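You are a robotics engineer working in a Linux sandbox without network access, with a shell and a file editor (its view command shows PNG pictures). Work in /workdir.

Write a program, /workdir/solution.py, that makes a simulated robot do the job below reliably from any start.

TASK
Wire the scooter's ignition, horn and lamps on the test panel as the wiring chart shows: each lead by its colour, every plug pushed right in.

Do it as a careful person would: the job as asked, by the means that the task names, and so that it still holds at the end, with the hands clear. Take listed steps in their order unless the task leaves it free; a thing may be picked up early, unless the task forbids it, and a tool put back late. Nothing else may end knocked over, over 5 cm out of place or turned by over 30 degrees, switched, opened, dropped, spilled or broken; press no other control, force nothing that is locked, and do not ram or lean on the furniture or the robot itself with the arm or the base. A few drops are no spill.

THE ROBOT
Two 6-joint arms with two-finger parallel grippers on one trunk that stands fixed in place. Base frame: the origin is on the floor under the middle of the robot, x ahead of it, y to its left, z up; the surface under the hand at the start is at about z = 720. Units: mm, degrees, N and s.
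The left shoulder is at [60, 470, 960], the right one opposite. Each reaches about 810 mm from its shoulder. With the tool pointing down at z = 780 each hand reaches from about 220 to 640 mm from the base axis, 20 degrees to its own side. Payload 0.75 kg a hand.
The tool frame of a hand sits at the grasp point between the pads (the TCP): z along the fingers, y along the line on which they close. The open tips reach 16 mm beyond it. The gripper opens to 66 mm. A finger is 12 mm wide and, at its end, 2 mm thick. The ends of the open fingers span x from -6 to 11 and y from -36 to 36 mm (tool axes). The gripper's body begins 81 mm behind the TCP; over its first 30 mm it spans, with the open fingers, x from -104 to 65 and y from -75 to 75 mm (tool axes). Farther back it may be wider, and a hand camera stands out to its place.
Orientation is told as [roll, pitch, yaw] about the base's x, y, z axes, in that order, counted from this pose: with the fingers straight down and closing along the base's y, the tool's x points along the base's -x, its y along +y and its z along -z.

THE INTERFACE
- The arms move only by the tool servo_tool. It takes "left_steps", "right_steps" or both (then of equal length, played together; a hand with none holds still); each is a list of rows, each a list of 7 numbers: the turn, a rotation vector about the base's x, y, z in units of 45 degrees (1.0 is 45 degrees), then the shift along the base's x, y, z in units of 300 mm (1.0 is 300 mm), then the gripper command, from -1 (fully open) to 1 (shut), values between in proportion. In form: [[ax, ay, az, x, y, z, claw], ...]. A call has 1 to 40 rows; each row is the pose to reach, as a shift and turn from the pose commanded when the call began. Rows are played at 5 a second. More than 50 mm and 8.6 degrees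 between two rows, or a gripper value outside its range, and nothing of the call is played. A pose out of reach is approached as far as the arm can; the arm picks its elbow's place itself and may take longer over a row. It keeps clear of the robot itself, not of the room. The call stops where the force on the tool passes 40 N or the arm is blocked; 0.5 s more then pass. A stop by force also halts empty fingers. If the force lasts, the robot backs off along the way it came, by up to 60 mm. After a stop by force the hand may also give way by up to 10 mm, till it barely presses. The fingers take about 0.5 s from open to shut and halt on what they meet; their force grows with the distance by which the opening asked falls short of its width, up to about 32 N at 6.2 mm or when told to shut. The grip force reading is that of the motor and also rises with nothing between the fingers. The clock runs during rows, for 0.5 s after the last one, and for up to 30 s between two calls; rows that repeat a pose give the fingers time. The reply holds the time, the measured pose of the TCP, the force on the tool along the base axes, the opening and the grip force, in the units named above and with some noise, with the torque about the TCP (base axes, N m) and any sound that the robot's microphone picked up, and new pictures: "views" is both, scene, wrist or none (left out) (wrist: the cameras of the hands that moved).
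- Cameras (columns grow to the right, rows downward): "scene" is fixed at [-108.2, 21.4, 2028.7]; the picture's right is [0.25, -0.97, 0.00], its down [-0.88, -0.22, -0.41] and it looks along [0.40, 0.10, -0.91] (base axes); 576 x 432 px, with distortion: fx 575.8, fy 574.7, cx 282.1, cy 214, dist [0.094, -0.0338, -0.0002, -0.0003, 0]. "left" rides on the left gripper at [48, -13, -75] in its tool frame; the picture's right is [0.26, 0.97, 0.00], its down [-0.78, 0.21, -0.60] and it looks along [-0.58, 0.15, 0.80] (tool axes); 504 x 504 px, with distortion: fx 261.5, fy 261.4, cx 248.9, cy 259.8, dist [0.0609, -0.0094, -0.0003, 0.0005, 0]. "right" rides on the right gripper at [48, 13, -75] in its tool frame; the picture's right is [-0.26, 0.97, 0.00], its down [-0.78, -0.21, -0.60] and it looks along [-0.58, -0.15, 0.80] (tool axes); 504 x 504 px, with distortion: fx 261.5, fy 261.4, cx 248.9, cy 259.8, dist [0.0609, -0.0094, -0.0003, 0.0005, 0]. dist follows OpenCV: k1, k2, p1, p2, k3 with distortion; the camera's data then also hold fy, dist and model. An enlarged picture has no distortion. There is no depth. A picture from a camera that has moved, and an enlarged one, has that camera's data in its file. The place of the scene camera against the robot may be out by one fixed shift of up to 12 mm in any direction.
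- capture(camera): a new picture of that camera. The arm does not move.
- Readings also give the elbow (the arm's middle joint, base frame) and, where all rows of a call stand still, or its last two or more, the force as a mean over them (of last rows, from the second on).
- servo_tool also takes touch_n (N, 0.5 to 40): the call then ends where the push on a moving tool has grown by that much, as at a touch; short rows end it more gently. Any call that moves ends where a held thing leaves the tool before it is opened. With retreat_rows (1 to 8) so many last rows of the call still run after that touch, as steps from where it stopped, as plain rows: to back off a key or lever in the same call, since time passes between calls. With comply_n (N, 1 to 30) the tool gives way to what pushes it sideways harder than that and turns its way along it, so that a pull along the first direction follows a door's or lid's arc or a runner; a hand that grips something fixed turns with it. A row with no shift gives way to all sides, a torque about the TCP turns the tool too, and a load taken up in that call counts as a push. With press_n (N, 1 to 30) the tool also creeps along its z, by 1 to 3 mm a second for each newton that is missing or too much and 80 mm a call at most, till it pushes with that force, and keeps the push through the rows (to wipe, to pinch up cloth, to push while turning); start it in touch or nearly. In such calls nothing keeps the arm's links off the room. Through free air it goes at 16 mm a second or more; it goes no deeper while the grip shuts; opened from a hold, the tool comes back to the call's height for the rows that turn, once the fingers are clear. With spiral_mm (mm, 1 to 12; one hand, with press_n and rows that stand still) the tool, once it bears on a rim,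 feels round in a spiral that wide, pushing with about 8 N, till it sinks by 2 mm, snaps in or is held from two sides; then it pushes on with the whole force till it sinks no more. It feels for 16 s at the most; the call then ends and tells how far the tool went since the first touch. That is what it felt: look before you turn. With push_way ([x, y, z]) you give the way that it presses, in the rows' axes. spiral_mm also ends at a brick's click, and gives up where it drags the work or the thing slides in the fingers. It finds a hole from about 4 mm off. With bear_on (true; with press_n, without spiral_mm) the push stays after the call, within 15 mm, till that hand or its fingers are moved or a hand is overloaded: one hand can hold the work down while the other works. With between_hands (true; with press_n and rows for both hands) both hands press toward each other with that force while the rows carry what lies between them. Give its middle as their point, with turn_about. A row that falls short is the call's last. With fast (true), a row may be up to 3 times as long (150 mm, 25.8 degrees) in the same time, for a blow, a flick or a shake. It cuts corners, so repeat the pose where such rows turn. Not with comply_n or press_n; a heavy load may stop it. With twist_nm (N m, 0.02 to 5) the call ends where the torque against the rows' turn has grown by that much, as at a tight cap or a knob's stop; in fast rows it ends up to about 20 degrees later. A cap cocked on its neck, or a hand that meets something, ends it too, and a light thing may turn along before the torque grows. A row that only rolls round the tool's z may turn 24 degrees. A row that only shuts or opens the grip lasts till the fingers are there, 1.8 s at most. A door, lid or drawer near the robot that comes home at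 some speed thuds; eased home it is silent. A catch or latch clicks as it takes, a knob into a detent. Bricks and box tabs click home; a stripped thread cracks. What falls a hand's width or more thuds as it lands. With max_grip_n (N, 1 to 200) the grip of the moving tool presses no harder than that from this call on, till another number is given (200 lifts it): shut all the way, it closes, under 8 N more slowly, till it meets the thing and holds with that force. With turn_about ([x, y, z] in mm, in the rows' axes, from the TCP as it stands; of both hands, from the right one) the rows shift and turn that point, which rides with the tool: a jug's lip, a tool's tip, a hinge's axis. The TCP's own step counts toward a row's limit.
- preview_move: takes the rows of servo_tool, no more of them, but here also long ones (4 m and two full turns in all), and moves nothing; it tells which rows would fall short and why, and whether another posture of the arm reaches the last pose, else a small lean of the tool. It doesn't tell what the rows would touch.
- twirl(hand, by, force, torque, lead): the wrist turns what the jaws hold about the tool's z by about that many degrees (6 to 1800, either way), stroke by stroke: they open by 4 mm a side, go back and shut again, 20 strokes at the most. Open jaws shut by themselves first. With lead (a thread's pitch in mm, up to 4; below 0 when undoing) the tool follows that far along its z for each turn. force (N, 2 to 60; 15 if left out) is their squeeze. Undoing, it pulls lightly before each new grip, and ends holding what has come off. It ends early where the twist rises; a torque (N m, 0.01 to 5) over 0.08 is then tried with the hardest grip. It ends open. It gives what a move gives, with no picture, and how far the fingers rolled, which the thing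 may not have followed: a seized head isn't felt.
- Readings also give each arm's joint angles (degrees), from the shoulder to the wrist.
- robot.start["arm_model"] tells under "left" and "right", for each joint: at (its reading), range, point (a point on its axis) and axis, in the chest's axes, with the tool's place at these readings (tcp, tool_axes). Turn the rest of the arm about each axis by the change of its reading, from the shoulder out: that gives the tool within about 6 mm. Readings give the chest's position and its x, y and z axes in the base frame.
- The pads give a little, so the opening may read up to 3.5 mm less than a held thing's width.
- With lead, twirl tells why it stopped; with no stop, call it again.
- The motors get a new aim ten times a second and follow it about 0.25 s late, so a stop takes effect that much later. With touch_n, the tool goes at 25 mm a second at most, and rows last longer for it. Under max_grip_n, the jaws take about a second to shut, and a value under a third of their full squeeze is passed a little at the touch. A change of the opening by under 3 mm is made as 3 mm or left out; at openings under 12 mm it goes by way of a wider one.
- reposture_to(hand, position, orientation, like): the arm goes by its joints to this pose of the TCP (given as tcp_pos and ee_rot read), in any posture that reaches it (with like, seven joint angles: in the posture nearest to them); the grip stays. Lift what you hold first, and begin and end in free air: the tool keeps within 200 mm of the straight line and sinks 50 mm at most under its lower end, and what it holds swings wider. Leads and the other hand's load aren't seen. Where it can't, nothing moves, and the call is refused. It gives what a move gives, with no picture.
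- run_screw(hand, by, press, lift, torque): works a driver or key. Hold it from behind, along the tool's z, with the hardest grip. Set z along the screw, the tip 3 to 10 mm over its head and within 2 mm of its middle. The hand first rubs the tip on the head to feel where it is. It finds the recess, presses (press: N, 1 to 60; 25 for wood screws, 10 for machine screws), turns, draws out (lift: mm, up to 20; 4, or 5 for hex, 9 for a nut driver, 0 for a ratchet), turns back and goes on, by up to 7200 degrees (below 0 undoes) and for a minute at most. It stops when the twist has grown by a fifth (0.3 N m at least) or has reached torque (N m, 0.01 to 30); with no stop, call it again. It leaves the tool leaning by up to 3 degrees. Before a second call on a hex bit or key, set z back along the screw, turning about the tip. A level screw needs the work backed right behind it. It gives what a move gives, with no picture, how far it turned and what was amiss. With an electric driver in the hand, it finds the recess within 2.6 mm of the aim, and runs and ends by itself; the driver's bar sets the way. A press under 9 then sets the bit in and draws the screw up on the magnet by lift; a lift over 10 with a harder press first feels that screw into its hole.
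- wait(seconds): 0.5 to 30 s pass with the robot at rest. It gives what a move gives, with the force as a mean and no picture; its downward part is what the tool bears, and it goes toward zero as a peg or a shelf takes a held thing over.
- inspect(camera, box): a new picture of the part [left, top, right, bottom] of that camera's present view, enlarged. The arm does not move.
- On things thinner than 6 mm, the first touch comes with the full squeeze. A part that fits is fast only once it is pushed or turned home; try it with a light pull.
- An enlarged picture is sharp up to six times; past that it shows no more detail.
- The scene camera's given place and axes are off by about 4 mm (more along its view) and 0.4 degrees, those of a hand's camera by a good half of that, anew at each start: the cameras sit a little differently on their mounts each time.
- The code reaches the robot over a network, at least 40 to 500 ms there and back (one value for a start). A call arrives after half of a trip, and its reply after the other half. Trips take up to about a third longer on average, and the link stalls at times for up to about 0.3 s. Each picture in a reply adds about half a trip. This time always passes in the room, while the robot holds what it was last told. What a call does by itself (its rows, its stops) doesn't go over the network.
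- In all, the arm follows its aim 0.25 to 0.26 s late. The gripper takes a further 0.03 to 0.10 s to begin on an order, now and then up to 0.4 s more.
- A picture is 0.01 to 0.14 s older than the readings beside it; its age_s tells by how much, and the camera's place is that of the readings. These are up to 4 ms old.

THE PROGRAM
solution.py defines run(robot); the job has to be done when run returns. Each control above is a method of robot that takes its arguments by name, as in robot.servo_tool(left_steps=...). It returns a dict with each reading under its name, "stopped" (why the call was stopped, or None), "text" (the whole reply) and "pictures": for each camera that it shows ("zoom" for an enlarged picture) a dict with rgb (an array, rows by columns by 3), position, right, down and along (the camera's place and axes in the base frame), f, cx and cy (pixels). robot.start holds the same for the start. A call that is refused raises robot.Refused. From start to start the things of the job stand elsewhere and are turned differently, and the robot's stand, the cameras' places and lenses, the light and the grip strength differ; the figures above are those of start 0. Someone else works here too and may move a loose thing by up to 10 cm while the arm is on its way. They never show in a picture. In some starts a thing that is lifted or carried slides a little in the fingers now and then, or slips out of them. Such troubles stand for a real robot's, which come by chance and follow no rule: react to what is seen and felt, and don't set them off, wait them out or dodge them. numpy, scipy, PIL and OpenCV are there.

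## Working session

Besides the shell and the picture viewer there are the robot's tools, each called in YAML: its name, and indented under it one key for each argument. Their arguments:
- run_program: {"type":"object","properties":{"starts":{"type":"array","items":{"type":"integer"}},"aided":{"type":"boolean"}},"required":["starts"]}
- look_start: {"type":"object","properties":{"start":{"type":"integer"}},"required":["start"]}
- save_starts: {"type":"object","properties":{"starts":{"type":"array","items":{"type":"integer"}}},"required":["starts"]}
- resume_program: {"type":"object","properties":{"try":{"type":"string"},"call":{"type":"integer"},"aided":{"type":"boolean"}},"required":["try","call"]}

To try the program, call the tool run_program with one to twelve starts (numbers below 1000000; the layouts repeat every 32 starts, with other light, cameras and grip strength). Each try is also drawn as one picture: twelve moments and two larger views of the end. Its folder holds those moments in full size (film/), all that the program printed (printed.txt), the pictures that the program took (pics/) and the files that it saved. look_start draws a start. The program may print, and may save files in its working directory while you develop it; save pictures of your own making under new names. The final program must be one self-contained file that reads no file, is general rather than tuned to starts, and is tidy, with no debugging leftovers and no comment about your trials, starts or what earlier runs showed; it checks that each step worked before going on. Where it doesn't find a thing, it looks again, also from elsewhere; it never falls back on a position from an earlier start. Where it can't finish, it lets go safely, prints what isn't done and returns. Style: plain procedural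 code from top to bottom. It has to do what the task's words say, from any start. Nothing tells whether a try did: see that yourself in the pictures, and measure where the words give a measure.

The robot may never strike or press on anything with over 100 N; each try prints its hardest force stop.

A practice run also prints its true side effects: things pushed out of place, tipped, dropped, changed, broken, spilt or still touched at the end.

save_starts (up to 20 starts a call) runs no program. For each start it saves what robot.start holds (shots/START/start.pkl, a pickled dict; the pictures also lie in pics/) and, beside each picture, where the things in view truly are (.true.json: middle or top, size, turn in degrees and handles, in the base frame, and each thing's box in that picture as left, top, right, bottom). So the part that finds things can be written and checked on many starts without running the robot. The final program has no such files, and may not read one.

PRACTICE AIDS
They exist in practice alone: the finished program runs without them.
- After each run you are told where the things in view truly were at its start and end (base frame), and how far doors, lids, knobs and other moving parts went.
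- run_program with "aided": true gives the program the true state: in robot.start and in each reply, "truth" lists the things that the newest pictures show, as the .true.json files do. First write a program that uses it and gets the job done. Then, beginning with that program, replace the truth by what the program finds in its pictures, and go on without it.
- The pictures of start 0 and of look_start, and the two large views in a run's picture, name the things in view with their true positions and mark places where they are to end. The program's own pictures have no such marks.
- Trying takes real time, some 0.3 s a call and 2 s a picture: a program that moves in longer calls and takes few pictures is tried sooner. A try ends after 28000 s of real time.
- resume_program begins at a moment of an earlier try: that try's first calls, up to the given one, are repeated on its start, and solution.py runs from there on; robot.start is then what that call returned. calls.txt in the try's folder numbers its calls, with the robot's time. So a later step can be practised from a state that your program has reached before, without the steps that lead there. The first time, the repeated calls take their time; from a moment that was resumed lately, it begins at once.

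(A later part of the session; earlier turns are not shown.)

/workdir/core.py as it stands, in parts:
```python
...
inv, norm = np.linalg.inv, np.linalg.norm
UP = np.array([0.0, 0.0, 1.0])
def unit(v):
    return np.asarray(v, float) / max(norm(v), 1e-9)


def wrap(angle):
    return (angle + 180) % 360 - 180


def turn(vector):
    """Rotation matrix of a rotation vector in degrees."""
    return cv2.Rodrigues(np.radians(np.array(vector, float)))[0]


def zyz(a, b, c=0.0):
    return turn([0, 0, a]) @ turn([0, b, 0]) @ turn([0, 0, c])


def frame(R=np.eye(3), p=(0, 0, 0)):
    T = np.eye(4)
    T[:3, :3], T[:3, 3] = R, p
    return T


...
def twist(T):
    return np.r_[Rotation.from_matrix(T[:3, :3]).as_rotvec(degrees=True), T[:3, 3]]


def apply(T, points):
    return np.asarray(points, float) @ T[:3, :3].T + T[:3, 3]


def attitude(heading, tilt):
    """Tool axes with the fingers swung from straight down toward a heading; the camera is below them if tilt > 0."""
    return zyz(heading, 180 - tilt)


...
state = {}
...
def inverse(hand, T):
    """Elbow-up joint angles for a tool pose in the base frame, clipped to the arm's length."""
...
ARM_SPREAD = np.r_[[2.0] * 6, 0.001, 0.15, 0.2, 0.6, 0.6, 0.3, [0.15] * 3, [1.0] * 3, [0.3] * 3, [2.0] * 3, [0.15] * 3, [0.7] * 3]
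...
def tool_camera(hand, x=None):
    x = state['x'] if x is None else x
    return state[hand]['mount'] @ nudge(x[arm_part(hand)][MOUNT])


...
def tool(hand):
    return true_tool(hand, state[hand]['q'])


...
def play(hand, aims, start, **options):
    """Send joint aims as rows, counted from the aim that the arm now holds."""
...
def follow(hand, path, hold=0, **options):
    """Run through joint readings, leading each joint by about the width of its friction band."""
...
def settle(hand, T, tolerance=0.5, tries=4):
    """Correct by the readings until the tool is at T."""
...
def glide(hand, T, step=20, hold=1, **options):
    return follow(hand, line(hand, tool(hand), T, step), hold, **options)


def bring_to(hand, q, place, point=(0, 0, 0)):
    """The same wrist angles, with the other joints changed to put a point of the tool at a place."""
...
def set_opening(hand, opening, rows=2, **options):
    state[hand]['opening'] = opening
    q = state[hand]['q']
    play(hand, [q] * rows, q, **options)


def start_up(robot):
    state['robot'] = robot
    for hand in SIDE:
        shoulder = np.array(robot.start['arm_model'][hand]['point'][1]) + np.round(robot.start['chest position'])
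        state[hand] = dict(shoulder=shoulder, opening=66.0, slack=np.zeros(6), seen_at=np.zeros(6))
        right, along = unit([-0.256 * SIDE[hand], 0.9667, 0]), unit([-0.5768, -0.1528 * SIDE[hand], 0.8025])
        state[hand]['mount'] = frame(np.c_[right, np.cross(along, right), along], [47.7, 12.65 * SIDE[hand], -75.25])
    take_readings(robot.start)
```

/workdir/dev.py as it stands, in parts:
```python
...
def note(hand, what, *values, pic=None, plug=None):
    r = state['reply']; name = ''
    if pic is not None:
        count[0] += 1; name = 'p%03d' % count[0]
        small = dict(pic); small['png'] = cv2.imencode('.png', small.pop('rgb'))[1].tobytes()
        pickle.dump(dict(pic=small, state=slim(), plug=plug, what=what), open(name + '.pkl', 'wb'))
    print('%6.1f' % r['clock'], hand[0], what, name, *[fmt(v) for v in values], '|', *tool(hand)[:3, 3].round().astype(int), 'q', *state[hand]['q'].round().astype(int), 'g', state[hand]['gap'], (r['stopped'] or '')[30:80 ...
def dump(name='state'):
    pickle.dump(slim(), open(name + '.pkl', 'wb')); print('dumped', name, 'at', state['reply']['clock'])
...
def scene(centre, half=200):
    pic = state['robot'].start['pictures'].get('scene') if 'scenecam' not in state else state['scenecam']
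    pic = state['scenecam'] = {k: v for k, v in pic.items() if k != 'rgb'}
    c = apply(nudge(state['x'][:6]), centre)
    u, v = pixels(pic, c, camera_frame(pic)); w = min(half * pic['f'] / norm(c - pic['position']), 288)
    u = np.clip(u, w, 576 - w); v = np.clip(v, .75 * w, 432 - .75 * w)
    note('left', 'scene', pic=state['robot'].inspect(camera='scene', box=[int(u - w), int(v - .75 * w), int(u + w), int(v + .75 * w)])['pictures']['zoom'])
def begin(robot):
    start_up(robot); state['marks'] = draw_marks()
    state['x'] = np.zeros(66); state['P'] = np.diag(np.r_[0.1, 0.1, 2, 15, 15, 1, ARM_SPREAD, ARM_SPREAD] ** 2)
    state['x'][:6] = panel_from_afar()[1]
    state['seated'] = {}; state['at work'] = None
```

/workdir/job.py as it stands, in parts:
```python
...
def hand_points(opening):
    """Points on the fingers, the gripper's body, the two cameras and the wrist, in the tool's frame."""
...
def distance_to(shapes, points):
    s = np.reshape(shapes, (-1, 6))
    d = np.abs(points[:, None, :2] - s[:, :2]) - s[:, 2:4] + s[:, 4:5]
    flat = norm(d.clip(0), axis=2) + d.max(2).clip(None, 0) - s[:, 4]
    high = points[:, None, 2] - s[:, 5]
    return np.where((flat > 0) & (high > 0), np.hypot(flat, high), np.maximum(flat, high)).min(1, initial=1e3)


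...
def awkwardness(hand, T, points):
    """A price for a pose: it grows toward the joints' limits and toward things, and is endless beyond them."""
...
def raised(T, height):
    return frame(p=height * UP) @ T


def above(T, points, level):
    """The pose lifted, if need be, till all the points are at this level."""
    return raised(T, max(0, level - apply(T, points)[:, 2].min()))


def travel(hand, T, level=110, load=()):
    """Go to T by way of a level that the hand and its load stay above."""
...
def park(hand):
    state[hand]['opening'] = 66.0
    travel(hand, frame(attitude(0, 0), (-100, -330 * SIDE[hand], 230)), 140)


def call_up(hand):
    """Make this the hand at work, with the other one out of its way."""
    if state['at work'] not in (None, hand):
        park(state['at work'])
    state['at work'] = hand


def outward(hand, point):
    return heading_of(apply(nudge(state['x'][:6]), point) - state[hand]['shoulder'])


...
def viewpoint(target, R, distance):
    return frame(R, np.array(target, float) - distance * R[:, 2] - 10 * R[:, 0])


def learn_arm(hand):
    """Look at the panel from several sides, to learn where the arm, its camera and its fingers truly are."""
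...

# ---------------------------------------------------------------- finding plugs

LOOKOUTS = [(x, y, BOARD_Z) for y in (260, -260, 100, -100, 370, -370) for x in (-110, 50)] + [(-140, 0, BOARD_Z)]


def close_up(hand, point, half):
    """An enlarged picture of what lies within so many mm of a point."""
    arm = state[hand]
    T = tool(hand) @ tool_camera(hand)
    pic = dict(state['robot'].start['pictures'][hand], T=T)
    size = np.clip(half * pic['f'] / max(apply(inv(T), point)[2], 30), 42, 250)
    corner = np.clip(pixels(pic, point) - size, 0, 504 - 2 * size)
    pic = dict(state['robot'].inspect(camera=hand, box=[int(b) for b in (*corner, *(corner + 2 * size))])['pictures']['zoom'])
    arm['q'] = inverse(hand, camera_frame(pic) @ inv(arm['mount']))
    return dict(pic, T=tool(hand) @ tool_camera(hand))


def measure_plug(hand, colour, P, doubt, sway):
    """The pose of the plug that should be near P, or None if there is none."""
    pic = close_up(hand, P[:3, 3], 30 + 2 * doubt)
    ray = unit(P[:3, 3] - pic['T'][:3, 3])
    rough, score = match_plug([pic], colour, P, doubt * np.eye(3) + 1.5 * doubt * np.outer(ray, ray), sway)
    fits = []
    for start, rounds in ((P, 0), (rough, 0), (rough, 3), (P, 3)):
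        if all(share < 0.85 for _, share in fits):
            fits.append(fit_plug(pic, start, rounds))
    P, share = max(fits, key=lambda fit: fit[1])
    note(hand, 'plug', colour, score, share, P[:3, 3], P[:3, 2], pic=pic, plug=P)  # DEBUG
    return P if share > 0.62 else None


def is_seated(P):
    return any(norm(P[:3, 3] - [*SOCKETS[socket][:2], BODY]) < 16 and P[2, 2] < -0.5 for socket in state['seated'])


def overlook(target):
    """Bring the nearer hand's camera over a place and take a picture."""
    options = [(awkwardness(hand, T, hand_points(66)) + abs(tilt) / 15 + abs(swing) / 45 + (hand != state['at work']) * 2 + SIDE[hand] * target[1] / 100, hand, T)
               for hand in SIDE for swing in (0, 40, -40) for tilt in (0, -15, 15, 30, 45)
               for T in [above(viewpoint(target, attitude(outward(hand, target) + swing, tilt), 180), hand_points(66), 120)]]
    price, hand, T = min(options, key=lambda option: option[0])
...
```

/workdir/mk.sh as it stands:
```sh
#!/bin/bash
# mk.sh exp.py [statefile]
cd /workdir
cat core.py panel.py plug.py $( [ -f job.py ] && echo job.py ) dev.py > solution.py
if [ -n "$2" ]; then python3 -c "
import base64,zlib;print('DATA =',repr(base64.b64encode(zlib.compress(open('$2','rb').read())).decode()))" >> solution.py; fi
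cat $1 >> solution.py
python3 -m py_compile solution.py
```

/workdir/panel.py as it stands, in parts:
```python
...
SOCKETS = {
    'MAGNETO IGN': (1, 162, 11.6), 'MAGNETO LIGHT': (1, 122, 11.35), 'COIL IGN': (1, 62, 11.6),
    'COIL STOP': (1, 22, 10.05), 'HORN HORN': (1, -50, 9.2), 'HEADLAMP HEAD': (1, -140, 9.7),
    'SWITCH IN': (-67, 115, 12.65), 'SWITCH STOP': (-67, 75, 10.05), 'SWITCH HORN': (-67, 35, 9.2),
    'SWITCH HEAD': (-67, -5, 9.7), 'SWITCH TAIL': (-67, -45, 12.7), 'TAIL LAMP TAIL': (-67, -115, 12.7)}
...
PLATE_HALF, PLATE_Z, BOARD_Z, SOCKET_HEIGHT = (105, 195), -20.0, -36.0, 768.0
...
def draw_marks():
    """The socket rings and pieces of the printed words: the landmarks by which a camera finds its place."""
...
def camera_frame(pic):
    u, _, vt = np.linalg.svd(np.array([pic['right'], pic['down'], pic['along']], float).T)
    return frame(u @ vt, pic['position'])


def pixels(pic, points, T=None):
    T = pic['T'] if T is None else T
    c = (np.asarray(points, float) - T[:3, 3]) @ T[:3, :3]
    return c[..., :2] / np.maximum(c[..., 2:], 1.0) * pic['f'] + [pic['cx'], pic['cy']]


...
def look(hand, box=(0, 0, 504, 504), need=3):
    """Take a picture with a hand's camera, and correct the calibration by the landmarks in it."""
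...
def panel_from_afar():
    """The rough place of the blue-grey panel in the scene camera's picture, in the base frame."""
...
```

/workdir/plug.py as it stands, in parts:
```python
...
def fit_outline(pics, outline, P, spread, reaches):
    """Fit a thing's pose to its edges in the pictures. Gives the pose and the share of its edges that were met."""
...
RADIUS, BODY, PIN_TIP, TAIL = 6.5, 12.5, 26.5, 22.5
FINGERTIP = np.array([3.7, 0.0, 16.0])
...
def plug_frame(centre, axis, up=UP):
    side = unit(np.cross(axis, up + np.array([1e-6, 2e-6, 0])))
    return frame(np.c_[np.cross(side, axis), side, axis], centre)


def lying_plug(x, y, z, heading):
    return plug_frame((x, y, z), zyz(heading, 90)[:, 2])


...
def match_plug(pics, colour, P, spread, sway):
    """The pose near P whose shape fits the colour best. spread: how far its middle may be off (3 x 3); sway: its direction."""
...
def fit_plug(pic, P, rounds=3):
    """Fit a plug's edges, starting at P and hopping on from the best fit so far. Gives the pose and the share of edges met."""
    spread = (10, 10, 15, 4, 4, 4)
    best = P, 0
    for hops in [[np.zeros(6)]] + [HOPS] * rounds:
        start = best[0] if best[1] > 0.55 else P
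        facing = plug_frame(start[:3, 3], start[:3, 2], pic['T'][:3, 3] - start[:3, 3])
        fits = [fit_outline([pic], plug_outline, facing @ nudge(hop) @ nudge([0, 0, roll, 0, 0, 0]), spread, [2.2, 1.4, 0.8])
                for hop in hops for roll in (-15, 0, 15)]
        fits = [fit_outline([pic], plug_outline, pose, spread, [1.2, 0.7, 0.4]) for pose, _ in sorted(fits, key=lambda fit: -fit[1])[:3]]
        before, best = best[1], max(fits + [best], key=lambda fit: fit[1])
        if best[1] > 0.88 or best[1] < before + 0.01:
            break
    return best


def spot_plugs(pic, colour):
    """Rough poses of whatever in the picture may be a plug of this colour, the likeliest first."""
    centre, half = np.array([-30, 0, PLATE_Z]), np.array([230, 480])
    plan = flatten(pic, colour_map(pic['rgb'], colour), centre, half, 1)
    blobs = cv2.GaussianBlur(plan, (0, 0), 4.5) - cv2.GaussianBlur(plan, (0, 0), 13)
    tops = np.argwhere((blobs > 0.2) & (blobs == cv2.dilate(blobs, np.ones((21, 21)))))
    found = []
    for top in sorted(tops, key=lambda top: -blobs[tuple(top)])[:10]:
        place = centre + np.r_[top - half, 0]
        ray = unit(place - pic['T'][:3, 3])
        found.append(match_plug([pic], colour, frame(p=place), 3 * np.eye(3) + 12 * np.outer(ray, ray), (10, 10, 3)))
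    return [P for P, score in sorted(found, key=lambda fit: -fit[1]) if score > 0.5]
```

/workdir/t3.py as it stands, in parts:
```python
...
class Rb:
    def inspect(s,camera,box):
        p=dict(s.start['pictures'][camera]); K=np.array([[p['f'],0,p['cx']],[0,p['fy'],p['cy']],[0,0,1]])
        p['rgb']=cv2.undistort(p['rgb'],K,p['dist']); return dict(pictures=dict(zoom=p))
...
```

View /workdir/runs/017_start7/film.png

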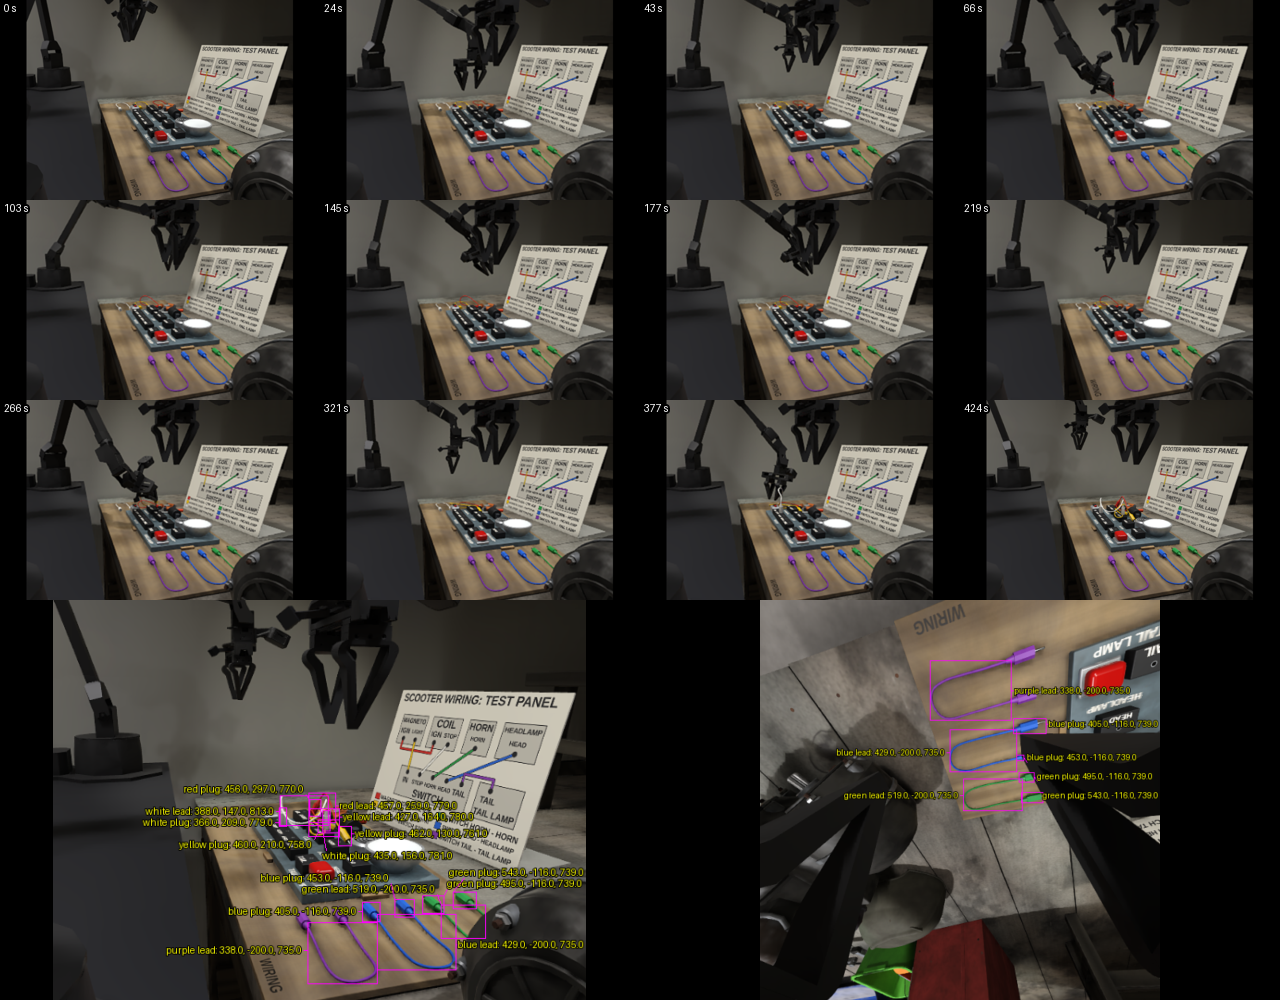

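```bash
cd /workdir && cp job.py job_v1.py && python3 - <<'EOF'
src = open('job.py').read()
head = src[:src.index('# ---------------------------------------------------------------- finding plugs')]
new = '''# ---------------------------------------------------------------- finding plugs

LOOKOUTS = [(x, y, BOARD_Z) for y in (260, -260, 100, -100, 370, -370) for x in (-110, 50)] + [(-140, 0, BOARD_Z)]


def close_up(hand, point, half):
    """An enlarged picture of what lies within so many mm of a point."""
    arm = state[hand]
    T = tool(hand) @ tool_camera(hand)
    pic = dict(state['robot'].start['pictures'][hand], T=T)
    size = np.clip(half * pic['f'] / max(apply(inv(T), point)[2], 30), 42, 250)
    corner = np.clip(pixels(pic, point) - size, 0, 504 - 2 * size)
    pic = dict(state['robot'].inspect(camera=hand, box=[int(b) for b in (*corner, *(corner + 2 * size))])['pictures']['zoom'])
    arm['q'] = inverse(hand, camera_frame(pic) @ inv(arm['mount']))
    return dict(pic, T=tool(hand) @ tool_camera(hand))


def measure_plug(hand, colour, P, doubt, sway):
    """The pose of the plug that should be near P, or None if there is none."""
    pic = close_up(hand, P[:3, 3], 30 + 2 * doubt)
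    ray = unit(P[:3, 3] - pic['T'][:3, 3])
    rough, score = match_plug([pic], colour, P, doubt * np.eye(3) + 1.5 * doubt * np.outer(ray, ray), sway)
    fits = []
    for start, rounds in ((P, 0), (rough, 0), (rough, 3), (P, 3)):
        if all(share < 0.85 for _, share in fits):
            fits.append(fit_plug(pic, start, rounds))
    P, share = max(fits, key=lambda fit: fit[1])
    note(hand, 'plug', colour, score, share, P[:3, 3], P[:3, 2], pic=pic, plug=P)  # DEBUG
    return P if share > 0.62 else None


def sockets_of(colour):
    return [socket for socket, lead in state['seated'].items() if lead == colour]


def is_seated(P):
    return any(norm(P[:3, 3] - [*SOCKETS[socket][:2], BODY]) < 16 and P[2, 2] < -0.5 for socket in state['seated'])


def overlook(target, turned):
    """Bring the nearer hand's camera over a place and take a picture."""
    options = [(awkwardness(hand, T, hand_points(66)) + abs(tilt) / 15 + abs(swing - turned) / 20 + (hand != state['at work']) * 2
                + SIDE[hand] * target[1] / 100, hand, T)
               for hand in SIDE for swing in range(-120, 121, 30) for tilt in (0, -15, 15, 30, 45)
               for T in [above(viewpoint(target, attitude(outward(hand, target) + swing, tilt), 180), hand_points(66), 120)]]
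    price, hand, T = min(options, key=lambda option: option[0])
    if price == np.inf:
        return None
    call_up(hand)
    state[hand]['opening'] = 66.0
    travel(hand, T)
    return look(hand)


def find_loose_plugs(colour):
    """The plugs of a colour that are not in a socket; the search begins where the lead was last seen."""
    near = state['last seen'][colour]
    views = [(near, 0), (near, 60), (near, -60)] + [(place, 0) for place in sorted(LOOKOUTS, key=lambda place: norm(place - near))]
    for target, turned in views:
        pic = overlook(np.array(target, float), turned)
        if pic is None:
            continue
        note(pic['hand'], 'overlook', target, pic['marks'], pic=pic)  # DEBUG
        found = []
        for rough in [rough for rough in spot_plugs(pic, colour) if not is_seated(rough)][:5]:
            if len(found) + len(sockets_of(colour)) < 2:
                P = measure_plug(pic['hand'], colour, rough, 4, 0.3)
                if P is not None and not is_seated(P) and all(norm(P[:3, 3] - other[:3, 3]) > 10 for other in found):
                    found.append(P)
        if found:
            return found
    return []


# ---------------------------------------------------------------- taking hold

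BEST_ANGLE, RELEASE = 50, 26


def grasp_pose(P, angle, lean=0, shallow=0):
    """The tool's pose on a plug, with this angle between fingers and pin, leaning to the side about the plug's axis."""
    R = turn([0, -angle, 0])
    fingertip = np.array([shallow - 4.7 + 5.15 * abs(R[2, 2]), 0, 3])
    return plug_frame(P[:3, 3], P[:3, 2]) @ frame(turn([0, 0, lean])) @ frame(R, fingertip - R @ FINGERTIP)


def hover(G, height):
    """The grasp drawn back so that the plug stays in the plane between the fingers."""
    return frame(p=height * unit(UP - G[:3, 1] * G[2, 1] - 0.2 * G[:3, 2])) @ G


def upright(H, socket, height, heading):
    """The tool's pose that holds the plug over a socket with the pin's tip at a height. H is the plug's pose in the hand."""
    plug = plug_frame((*SOCKETS[socket][:2], height + PIN_TIP), -UP, -zyz(heading, 90)[:, 2])
    return plug @ inv(plug_frame(H[:3, 3], H[:3, 2], -UP))


def plan_insertion(hand, H, socket):
    """The price and the heading of the easiest way to put the held plug into the socket."""
    if not 35 < np.degrees(np.arccos(H[2, 2])) < 66:
        return np.inf, 0
    points = hand_points(RELEASE)
    return min((max(awkwardness(hand, upright(H, socket, z, heading), points) for z in (-15, 30)) + abs(wrap(heading - 25)) / 60, heading)
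               for heading in range(-130, 131, 5))


def onward_price(hand, angle, socket):
    """What it will cost to get a plug held at this angle into the socket, by way of a second grasp if need be."""
    H = inv(grasp_pose(np.eye(4), angle)) @ plug_frame((0, 0, 0), UP)
    return min(plan_insertion(hand, H, socket)[0] + abs(angle - BEST_ANGLE) / 6, 14)


def plan_grasp(hand, P, socket):
    """The price and the figures of the best grasp on a plug."""
    best = np.inf, None
    for angle in (BEST_ANGLE, 58, 70, 80, 90, 105, 120):
        onward = onward_price(hand, angle, socket)
        for opening, shallow in ((32, 0), (24, 1.4), (21, 2.9)):
            points = hand_points(opening)
            for lean in sorted([-7, 7, *range(-180, 180, 12)], key=abs):
                G = grasp_pose(P, angle, lean, shallow)
                price = onward + shallow * 1.5 + 4 * (1 + G[2, 2])
                if price < best[0] and G[2, 2] < -0.45:
                    price += awkwardness(hand, G, points)
                    if price < best[0]:
                        best = price, (opening, angle, lean, shallow)
    return best


def check_hold(hand, colour):
    """Whether the fingers hold a plug; its pose in the hand is measured anew."""
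    arm = state[hand]
    if not 9 < arm['gap'] < 16:
        arm['plug'] = None
        return False
    P = measure_plug(hand, colour, tool(hand) @ arm['plug'], 3, 0.2)
    if P is not None:
        arm['plug'] = inv(tool(hand)) @ P
    note(hand, 'held', P is not None, arm['plug'][:3, 3], np.degrees(np.arccos(arm['plug'][2, 2])))  # DEBUG
    return True


def let_go(hand):
    """Open a little and draw the fingers back."""
    set_opening(hand, RELEASE, rows=3)
    state[hand]['plug'] = None
    glide(hand, raised(tool(hand) @ frame(p=-14 * UP), 10), step=8, hold=0)


def pick(hand, colour, P, socket):
    """Take the plug that was seen at P, and tell whether it came."""
    call_up(hand)
    for attempt in range(3):
        price, grip = plan_grasp(hand, P, socket)
        note(hand, 'grasp', price, grip)  # DEBUG
        if grip is None:
            return False
        state[hand]['opening'] = grip[0]
        planned = P
        travel(hand, hover(grasp_pose(P, *grip[1:]), 40), 110 if attempt == 0 else -100)
        P = measure_plug(hand, colour, P, 5, 0.2)
        if P is None:
            return False
        if norm(P[:3, 3] - planned[:3, 3]) < 6 and P[:3, 2] @ planned[:3, 2] > 0.99:
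            break
    glide(hand, hover(grasp_pose(P, *grip[1:]), 9), step=10)
    P = measure_plug(hand, colour, P, 2, 0.1)
    if P is None:
        return False
    G = grasp_pose(P, *grip[1:])
    glide(hand, G, step=3)
    settle(hand, G, tolerance=1, tries=2)
    note(hand, 'down', twist(inv(G) @ tool(hand)))  # DEBUG
    set_opening(hand, 0, rows=4)
    state[hand]['plug'] = inv(tool(hand)) @ P
    glide(hand, raised(G, 30), step=12)
    return check_hold(hand, colour)


def carry(hand, colour, T):
    """Bring the held plug to where the tool is at T, and tell whether it is still held."""
    H = state[hand]['plug']
    start, end = (apply(pose, H[:3, 3])[:2] for pose in (tool(hand), T))
    route = np.c_[np.linspace(start, end, 12), np.zeros(12)]
    loops = [(*SOCKETS[socket][:2], 7, 7, 7, 1) for socket, lead in state['seated'].items() if lead != colour]
    level = -100 if norm(end - start) < 20 else 75 if distance_to(loops, route).min() < 35 else 40
    travel(hand, T, level, [apply(H, PIN_TIP * UP)])
    return check_hold(hand, colour)


# ---------------------------------------------------------------- putting a plug down for a better hold

RESTS = [(-150, y) for y in range(-240, 241, 40)] + [(x, y) for x in (-60, 0, 60) for y in (-240, 240)]


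def lay_down(hand, colour, socket):
    """Lay the held plug on the board, where a hand can take it in a way that serves for the socket."""
    H = state[hand]['plug']
    held = inv(plug_frame(H[:3, 3], H[:3, 2], -UP))
    here = apply(tool(hand), H[:3, 3])
    anchors = [SOCKETS[other][:2] for other in sockets_of(colour)]
    others = [place[:2] for lead, place in state['last seen'].items() if lead != colour and len(sockets_of(lead)) < 2]
    onward = {taker: min(onward_price(taker, angle, socket) for angle in (BEST_ANGLE, 58)) for taker in SIDE}
    points, best = hand_points(32), (np.inf, None)
    for place in np.array(RESTS):
        if any(norm(place - anchor) > 185 for anchor in anchors):
            continue
        cost = norm(place - here[:2]) / 150 + norm(place - SOCKETS[socket][:2]) / 150 + sum(norm(place - other) < 70 for other in others) * 8
        for heading in range(-180, 180, 15):
            P = lying_plug(*place, BOARD_Z + RADIUS + 2, heading)
            price = cost + min(onward[taker] + awkwardness(taker, grasp_pose(P, BEST_ANGLE), points) for taker in SIDE)
            price += sum(1.5 * (1 - unit(place - anchor) @ P[:2, 2]) for anchor in anchors)
            for lean in (0, -10, 10) if price < best[0] else ():
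                T = P @ frame(turn([0, 0, lean])) @ held
                best = min(best, (price + abs(lean) / 10 + awkwardness(hand, raised(T, 3), points), T), key=lambda option: option[0])
    price, T = best
    note(hand, 'lay down', price, None if T is None else ((T @ H)[:3, 3], (T @ H)[:3, 2]))  # DEBUG
    if price == np.inf:
        T = raised(tool(hand), 8 - here[2])
    if carry(hand, colour, raised(T, 25)):
        glide(hand, T, step=5, touch_n=15)
    state['last seen'][colour] = apply(tool(hand), H[:3, 3])
    let_go(hand)


# ---------------------------------------------------------------- plugging in

HOME_DEPTH = 14


def pin_tip(hand, socket):
    """Where the held plug's tip is, counted from the socket's mouth."""
    return apply(tool(hand) @ state[hand]['plug'], PIN_TIP * UP) - [*SOCKETS[socket][:2], 0]


def steer_tip(hand, socket, place):
    arm = state[hand]
    follow(hand, [bring_to(hand, arm['q'], place + [*SOCKETS[socket][:2], 0], apply(arm['plug'], PIN_TIP * UP))], hold=1)


def enter(hand, socket, offset):
    """Steer the pin down into the socket's mouth, and tell whether it went in."""
    trail = [pin_tip(hand, socket)]  # DEBUG
    for height in (6, 4, 3, 3, 3, 3):
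        miss = pin_tip(hand, socket) - offset
        if norm(miss[:2]) < 0.8 and miss[2] < 4.5:
            break
        steer_tip(hand, socket, offset + height * UP)
        trail.append(pin_tip(hand, socket))  # DEBUG
    for height in (-1, -4, -6):
        if pin_tip(hand, socket)[2] > -3:
            steer_tip(hand, socket, offset + height * UP)
            trail.append(pin_tip(hand, socket))  # DEBUG
    note(hand, 'enter', *trail)  # DEBUG
    return pin_tip(hand, socket)[2] < -2.5


def push_home(hand, colour, socket):
    """Press the plug down, and tell whether it snapped in or stands as deep as it can go."""
    arm = state[hand]
    for force in (24, 30):
        play(hand, [arm['q']] * 5, arm['q'], press_n=force, spiral_mm=1, push_way=[0, 0, -1])
        arm['slack'] = np.zeros(6)
        snapped = 'snap' in state['reply']['text']
        note(hand, 'pushed', pin_tip(hand, socket), [l for l in state['reply']['text'].split('\\n') if 'heard' in l])  # DEBUG
        if not check_hold(hand, colour):
            return snapped
        tip = pin_tip(hand, socket)
        note(hand, 'depth', tip)  # DEBUG
        if snapped or tip[2] < 1 - HOME_DEPTH:
            return True
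        if tip[2] > -4:
            break
    return False


def insert(hand, colour, socket):
    """Carry the held plug to the socket and push it home, and tell whether that worked."""
    arm = state[hand]
    for along, across in ((0, 0), (0, 0), (1.5, 0), (-1.5, 0), (0, 1.5), (0, -1.5)):
        price, heading = plan_insertion(hand, arm['plug'], socket)
        note(hand, 'insertion', price, heading)  # DEBUG
        if price == np.inf or not carry(hand, colour, upright(arm['plug'], socket, 22, heading)):
            return False
        if plan_insertion(hand, arm['plug'], socket)[0] == np.inf:
            return False
        glide(hand, upright(arm['plug'], socket, 10, heading), step=8)
        pic = look(hand, (90, 0, 410, 320))
        note(hand, 'over', pic['marks'], pic=pic)  # DEBUG
        if not check_hold(hand, colour):
            return False
        if enter(hand, socket, turn([0, 0, heading]) @ [along, across, 0]) and push_home(hand, colour, socket):
            let_go(hand)
            return True
        glide(hand, raised(tool(hand), 14 - min(pin_tip(hand, socket)[2], 0)), step=5)
        if not check_hold(hand, colour):
            return False
    return False


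def connect(colour, socket):
    """Get a plug of this colour into the socket, and tell whether that worked."""
    for _ in range(6):
        plugs = find_loose_plugs(colour)
        if not plugs:
            return False
        options = [(plan_grasp(hand, P, socket)[0] - norm(P[:2, 3] - SOCKETS[socket][:2]) / 10, hand, i) for hand in SIDE for i, P in enumerate(plugs)]
        note('left', 'options', options)  # DEBUG
        price, hand, i = min(options)
        state['last seen'][colour] = plugs[i - 1][:3, 3]
        if price == np.inf or not pick(hand, colour, plugs[i], socket):
            continue
        if insert(hand, colour, socket):
            state['seated'][socket] = colour
            return True
        if state[hand]['plug'] is not None:
            lay_down(hand, colour, socket)
    return False


# ---------------------------------------------------------------- the job

# The wiring chart: each lead, its two sockets in the order in which they are wired, and the place beside the panel where it is kept.
WIRING = [('red', 'MAGNETO IGN', 'COIL IGN', (80, 255)), ('yellow', 'MAGNETO LIGHT', 'SWITCH IN', (0, 255)),
          ('white', 'SWITCH STOP', 'COIL STOP', (-90, 255)), ('green', 'HORN HORN', 'SWITCH HORN', (80, -255)),
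          ('blue', 'HEADLAMP HEAD', 'SWITCH HEAD', (0, -255)), ('purple', 'TAIL LAMP TAIL', 'SWITCH TAIL', (-90, -255))]


def begin(robot):
    start_up(robot)
    state['marks'] = draw_marks()
    state['x'] = np.r_[panel_from_afar()[1], np.zeros(60)]
    state['P'] = np.diag(np.r_[0.1, 0.1, 2, 15, 15, 1, ARM_SPREAD, ARM_SPREAD] ** 2)
    state['seated'], state['at work'] = {}, 'right'
    state['last seen'] = {colour: np.array([*place, BOARD_Z]) for colour, _, _, place in WIRING}
'''
open('job.py','w').write(head+new)
d=open('dev.py').read()
d=d[:d.index('def begin(robot)')]
open('dev.py','w').write(d)
p=open('plug.py').read()
p=p.replace('''        fits = [fit_outline([pic], plug_outline, pose, spread, [1.2, 0.7, 0.4]) for pose, _ in sorted(fits, key=lambda fit: -fit[1])[:3]]
''','''        fits = [fit for fit in fits if abs(unit(fit[0][:3, 3] - pic['T'][:3, 3]) @ fit[0][:3, 2]) < 0.88]
        fits = [fit_outline([pic], plug_outline, pose, spread, [1.2, 0.7, 0.4]) for pose, _ in sorted(fits, key=lambda fit: -fit[1])[:3]]
''')
p=p.replace("centre, half = np.array([-30, 0, PLATE_Z]), np.array([230, 480])","centre, half = np.array([-45, 0, PLATE_Z]), np.array([200, 480])")
open('plug.py','w').write(p)
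c=open('core.py').read()
c=c.replace("opening=66.0, slack=np.zeros(6), seen_at=np.zeros(6))","opening=66.0, plug=None, slack=np.zeros(6), seen_at=np.zeros(6))")
open('core.py','w').write(c)
EOF
cat > e13.py <<'EOF'
def run(robot):
    begin(robot)
    learn_arm('right'); learn_arm('left'); dump('learnt')
    for colour, a, b, _ in WIRING:
        for socket in (a, b):
            ok = connect(colour, socket)
            print('RESULT', colour, socket, ok)
            scene((-20, 0, 30), 300); dump(socket.replace(' ', '_'))
            if not ok: break
    park(state['at work'])
    print(state['seated'], list(state['reply'].keys()))
    for i in range(40): print()
EOF
./mk.sh e13.py
```

```text
(no output)
```

run_program:
  starts: [7,2]

```text
start 7: the program ran to its end; ended at 1971 s after 1096 calls; force stops 7, the hardest at 62 N; side effects: none; picture: runs/019_start7/film.png
truly, at the start (base frame, mm): red lead middle [520.0, 468.0, 735.0]; red plug middle [496.0, 385.0, 739.0], turned 0.0 degrees; red plug middle [544.0, 385.0, 739.0], turned 0.0 degrees; yellow lead middle [430.0, 468.0, 735.0]; yellow plug middle [406.0, 385.0, 739.0], turned 0.0 degrees; yellow plug middle [454.0, 385.0, 739.0], turned 0.0 degrees; white lead middle [339.0, 468.0, 735.0]; white plug middle [316.0, 385.0, 739.0], turned 0.0 degrees; white plug middle [364.0, 385.0, 739.0], turned 0.0 degrees; green lead middle [519.0, -200.0, 735.0]; green plug middle [494.0, -116.0, 739.0], turned 0.0 degrees; green plug middle [542.0, -116.0, 739.0], turned 0.0 degrees; blue lead middle [429.0, -200.0, 735.0]; blue plug middle [404.0, -116.0, 739.0], turned 0.0 degrees; blue plug middle [452.0, -116.0, 739.0], turned 0.0 degrees; purple lead middle [338.0,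 -200.0, 735.0]
truly, at the end (base frame, mm): red lead middle [390.0, 251.0, 802.0]; red plug middle [434.0, 196.0, 779.0], turned 30.0 degrees; red plug middle [434.0, 296.0, 779.0], turned -132.0 degrees; yellow lead middle [390.0, 226.0, 836.0]; yellow plug middle [434.0, 256.0, 779.0], turned -162.0 degrees; yellow plug middle [366.0, 249.0, 779.0], turned -37.0 degrees; white lead middle [382.0, 151.0, 798.0]; white plug middle [366.0, 209.0, 779.0], turned -145.0 degrees; white plug middle [434.0, 156.0, 781.0], turned 12.0 degrees; green lead middle [386.0, 124.0, 796.0]; green plug middle [366.0, 169.0, 779.0], turned -15.0 degrees; green plug middle [434.0, 84.0, 779.0], turned 160.0 degrees; blue lead middle [417.0, 76.0, 823.0]; blue plug middle [434.0, -6.0, 779.0], turned 28.0 degrees; blue plug middle [366.0, 128.0, 784.0], turned -22.0 degrees; purple lead middle [345.0, 81.0, 792.0]
6.3 r down  [-0.2 -0.4 -0.8 1.0 -1.7 -2.8] | -47 -210 -11 q 44 63 48 17 89 -23 g 32.4 
1929.6 r plug p395 purple 0.95 0.80 [-62.5 -207.3 -5.9] [-0.63 -0.70 -0.34] | -56 -205 6 q 45 61 49 16 90 -19 g 12.6 
1929.6 r held  True [1.7 0.1 14.0] 52.08 | -56 -205 6 q 45 61 49 16 90 -19 g 12.6 
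1929.6 r insertion  4.27 35 | -56 -205 6 q 45 61 49 16 90 -19 g 12.6 
1936.9 r plug p396 purple 0.47 0.69 [-62.4 -44.6 48.5] [0.01 -0.03 -1.00] | -71 -50 59 q 70 45 82 -77 28 95 g 12.6 
1936.9 r held  True [1.5 0.1 14.3] 52.54 | -71 -50 59 q 70 45 82 -77 28 95 g 12.6 
1939.4 r over p397 7 | -74 -51 46 q 70 46 84 -83 27 102 g 12.6 
1939.4 r plug p398 purple 0.71 0.71 [-65.7 -45.3 36.2] [-0.00 0.00 -1.00] | -74 -51 46 q 70 46 84 -83 26 102 g 12.6 
1939.4 r held  True [1.5 0.0 14.4] 52.63 | -74 -51 46 q 70 46 84 -83 26 102 g 12.6 
1951.4 r enter  [1.3 -0.2 9.7] [-1.2 0.2 5.5] [-1.1 -0.3 3.1] [-1.1 -0.7 1.2] [-0.5 1.6 3.4] [0.6 1.7 4.4] [0.3 0.8 3.5] [-0.03 -0.79 -0.36] [0.1 0.2 -1.4] [-0.5 1.1 -4.4] | -76 -50 32 q 70 48 83 -83 26 102 g 12.6 
1960.9 r pushed  [1.5 3.0 -15.2] (heard: snap) | -75 -50 21 q 70 49 85 -99 27 118 g 12.6  it sank and bears again, or is held from two side
1960.9 r plug p399 purple 0.83 0.65 [-66.9 -44.6 12.3] [-0.01 -0.02 -1.00] | -75 -51 20 q 70 49 85 -99 27 119 g 12.6  it sank and bears again, or is held from two side
1960.9 r held  True [0.9 -0.1 12.9] 56.85 | -75 -51 20 q 70 49 85 -99 27 119 g 12.6  it sank and bears again, or is held from two side
1960.9 r depth  [-0.2 -0.3 -14.2] | -75 -51 20 q 70 49 85 -99 27 119 g 12.6  it sank and bears again, or is held from two side
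RESULT purple SWITCH TAIL True
1965.9 l scene p400 | -100 327 237 q -3 -16 117 2 78 -1 g 65.9 
dumped SWITCH_TAIL at 1965.9
{'MAGNETO IGN': 'red', 'COIL IGN': 'red', 'MAGNETO LIGHT': 'yellow', 'SWITCH IN': 'yellow', 'SWITCH STOP': 'white', 'COIL STOP': 'white', 'HORN HORN': 'green', 'SWITCH HORN': 'green', 'HEADLAMP HEAD': 'blue', 'TAIL LAMP TAIL': 'purple', 'SWITCH TAIL': 'purple'} ['stopped', 'text', 'clock', 'left_tcp_pos', 'left_ee_rot', 'left_ft_force', 'left_mean force', 'left_ft_torque', 'left_finger_gap', 'left_grasp_force', 'left_joint angles', 'left_elbow', 'right_tcp_pos', 'right_ee_rot', 'right_ft_force', 'right_mean force', 'right_ft_torque', 'right_finger_gap', 'right_grasp_force', 'right_joint angles', 'right_elbow', "right joints allow a turn about the tool's z of", 'chest position', 'chest axes', 'stops so far', 'pictures']

start 2: the program crashed; ended at 242 s after 83 calls; force stops 4, the hardest at 41 N; side effects: el panel is still touched; el red b is still touched; picture: runs/019_start2/film.png
truly, at the start (base frame, mm): red lead middle [576.0, 426.0, 735.0]; red plug middle [553.0, 342.0, 739.0], turned 1.0 degrees; red plug middle [601.0, 343.0, 739.0], turned 1.0 degrees; yellow lead middle [487.0, 425.0, 735.0]; yellow plug middle [463.0, 342.0, 739.0], turned 1.0 degrees; yellow plug middle [511.0, 342.0, 739.0], turned 1.0 degrees; white lead middle [396.0, 425.0, 735.0]; white plug middle [373.0, 341.0, 739.0], turned 1.0 degrees; white plug middle [421.0, 341.0, 739.0], turned 1.0 degrees; green lead middle [583.0, -242.0, 735.0]; green plug middle [557.0, -159.0, 739.0], turned 1.0 degrees; green plug middle [605.0, -158.0, 739.0], turned 1.0 degrees; blue lead middle [493.0, -243.0, 735.0]; blue plug middle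 [467.0, -159.0, 739.0], turned 1.0 degrees; blue plug middle [515.0, -159.0, 739.0], turned 1.0 degrees; purple lead middle [402.0, -244.0, 735.0]
truly, at the end (base frame, mm): red lead middle [461.0, 309.0, 814.0]; red plug middle [522.0, 316.0, 743.0], turned -105.0 degrees; red plug middle [488.0, 255.0, 781.0], turned -147.0 degrees; yellow lead middle [485.0, 426.0, 735.0]; yellow plug middle [460.0, 342.0, 739.0], turned -180.0 degrees; yellow plug middle [509.0, 343.0, 739.0], turned 0.0 degrees; white lead middle [394.0, 425.0, 735.0]; white plug middle [370.0, 341.0, 739.0], turned -180.0 degrees; white plug middle [418.0, 341.0, 739.0], turned 1.0 degrees; green lead middle [582.0, -241.0, 735.0]; green plug middle [557.0, -158.0, 739.0], turned 1.0 degrees; green plug middle [605.0, -157.0, 739.0], turned -179.0 degrees; blue lead middle [492.0, -242.0, 735.0]; blue plug middle [467.0, -159.0, 739.0], turned 1.0 degrees; blue plug middle [515.0, -158.0, 739.0], turned -180.0 degrees; purple lead middle [402.0, -243.0, 735.0]
-8 157 26 q -45 37 106 75 49 -125 g 12.7 
 204.9 l pushed  [0.5 0.7 -11.5] () | -8 157 25 q -45 37 107 76 49 -126 g 12.7 
 204.9 l plug p029 red 0.33 0.70 [1.6 161.5 15.1] [-0.03 0.03 -1.00] | -9 157 26 q -45 37 107 76 49 -126 g 12.7 
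 204.9 l held  True [0.6 0.1 15.5] 50.25 | -9 157 26 q -45 37 107 76 49 -126 g 12.7 
 204.9 l depth  [-0.1 0.4 -11.4] | -9 157 26 q -45 37 107 76 49 -126 g 12.7 
 208.8 l plug p030 red 0.28 0.63 [-0.5 162.1 15.4] [0.03 0.01 -1.00] | -11 157 27 q -45 36 107 74 48 -122 g 13.0 
 208.8 l held  True [0.5 -0.1 16.3] 46.05 | -11 157 27 q -45 36 107 74 48 -122 g 13.0 
 208.8 l insertion  0.00 25 | -11 157 27 q -45 36 107 74 48 -122 g 13.0 
 212.4 l plug p031 red 0.54 0.68 [-1.6 162.7 14.8] [-0.00 0.00 -1.00] | -13 157 28 q -45 35 106 70 48 -117 g 12.7 the force on the tool passed its limit at 40 N (th
 212.4 l held  True [0.2 -0.1 18.1] 46.05 | -13 157 28 q -45 35 106 70 48 -117 g 12.7 the force on the tool passed its limit at 40 N (th
 215.4 l over p032 5 | -11 156 28 q -44 35 107 69 47 -113 g 12.7 
 215.4 l plug p033 red 0.57 0.67 [0.5 161.7 15.4] [0.02 0.02 -1.00] | -11 156 28 q -44 35 107 69 47 -113 g 12.7 
 215.4 l held  True [0.1 -0.2 18.2] 43.67 | -11 156 28 q -44 35 107 69 47 -113 g 12.7 
 229.2 l enter  [-0.1 0.2 -11.1] [-0.7 0.5 -11.0] [-0.5 0.7 -10.8] [-0.7 0.5 -10.7] [-0.1 -0.6 9.0] [1.7 -1.8 8.3] [2.0 -1.9 8.1] [1.8 -1.7 8.4] [2.4 -1.6 8.2] [-0.4 -6.1 -12.7] | -12 149 27 q -45 36 106 70 47 -113 g 0.0 
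 242.0 l pushed  [5.2 -6.1 -21.8] () | -7 150 17 q -45 38 105 72 47 -116 g 0.0 
Traceback (most recent call last):
  File "solution.py", line 1141, in run
    ok = connect(colour, socket)
  File "solution.py", line 1082, in connect
    if insert(hand, colour, socket):
       ~~~~~~^^^^^^^^^^^^^^^^^^^^^^
  File "solution.py", line 1064, in insert
    glide(hand, raised(tool(hand), 14 - min(pin_tip(hand, socket)[2], 0)), step=5)
                                            ~~~~~~~^^^^^^^^^^^^^^
  File "solution.py", line 1002, in pin_tip
    return apply(tool(hand) @ state[hand]['plug'], PIN_TIP * UP) - [*SOCKETS[socket][:2], 0]
                 ~~~~~~~~~~~^~~~~~~~~~~~~~~~~~~~~
ValueError: matmul: Input operand 1 does not have enough dimensions (has 0, gufunc core with signature (n?,k),(k,m?)->(n?,m?) requires 1)
```

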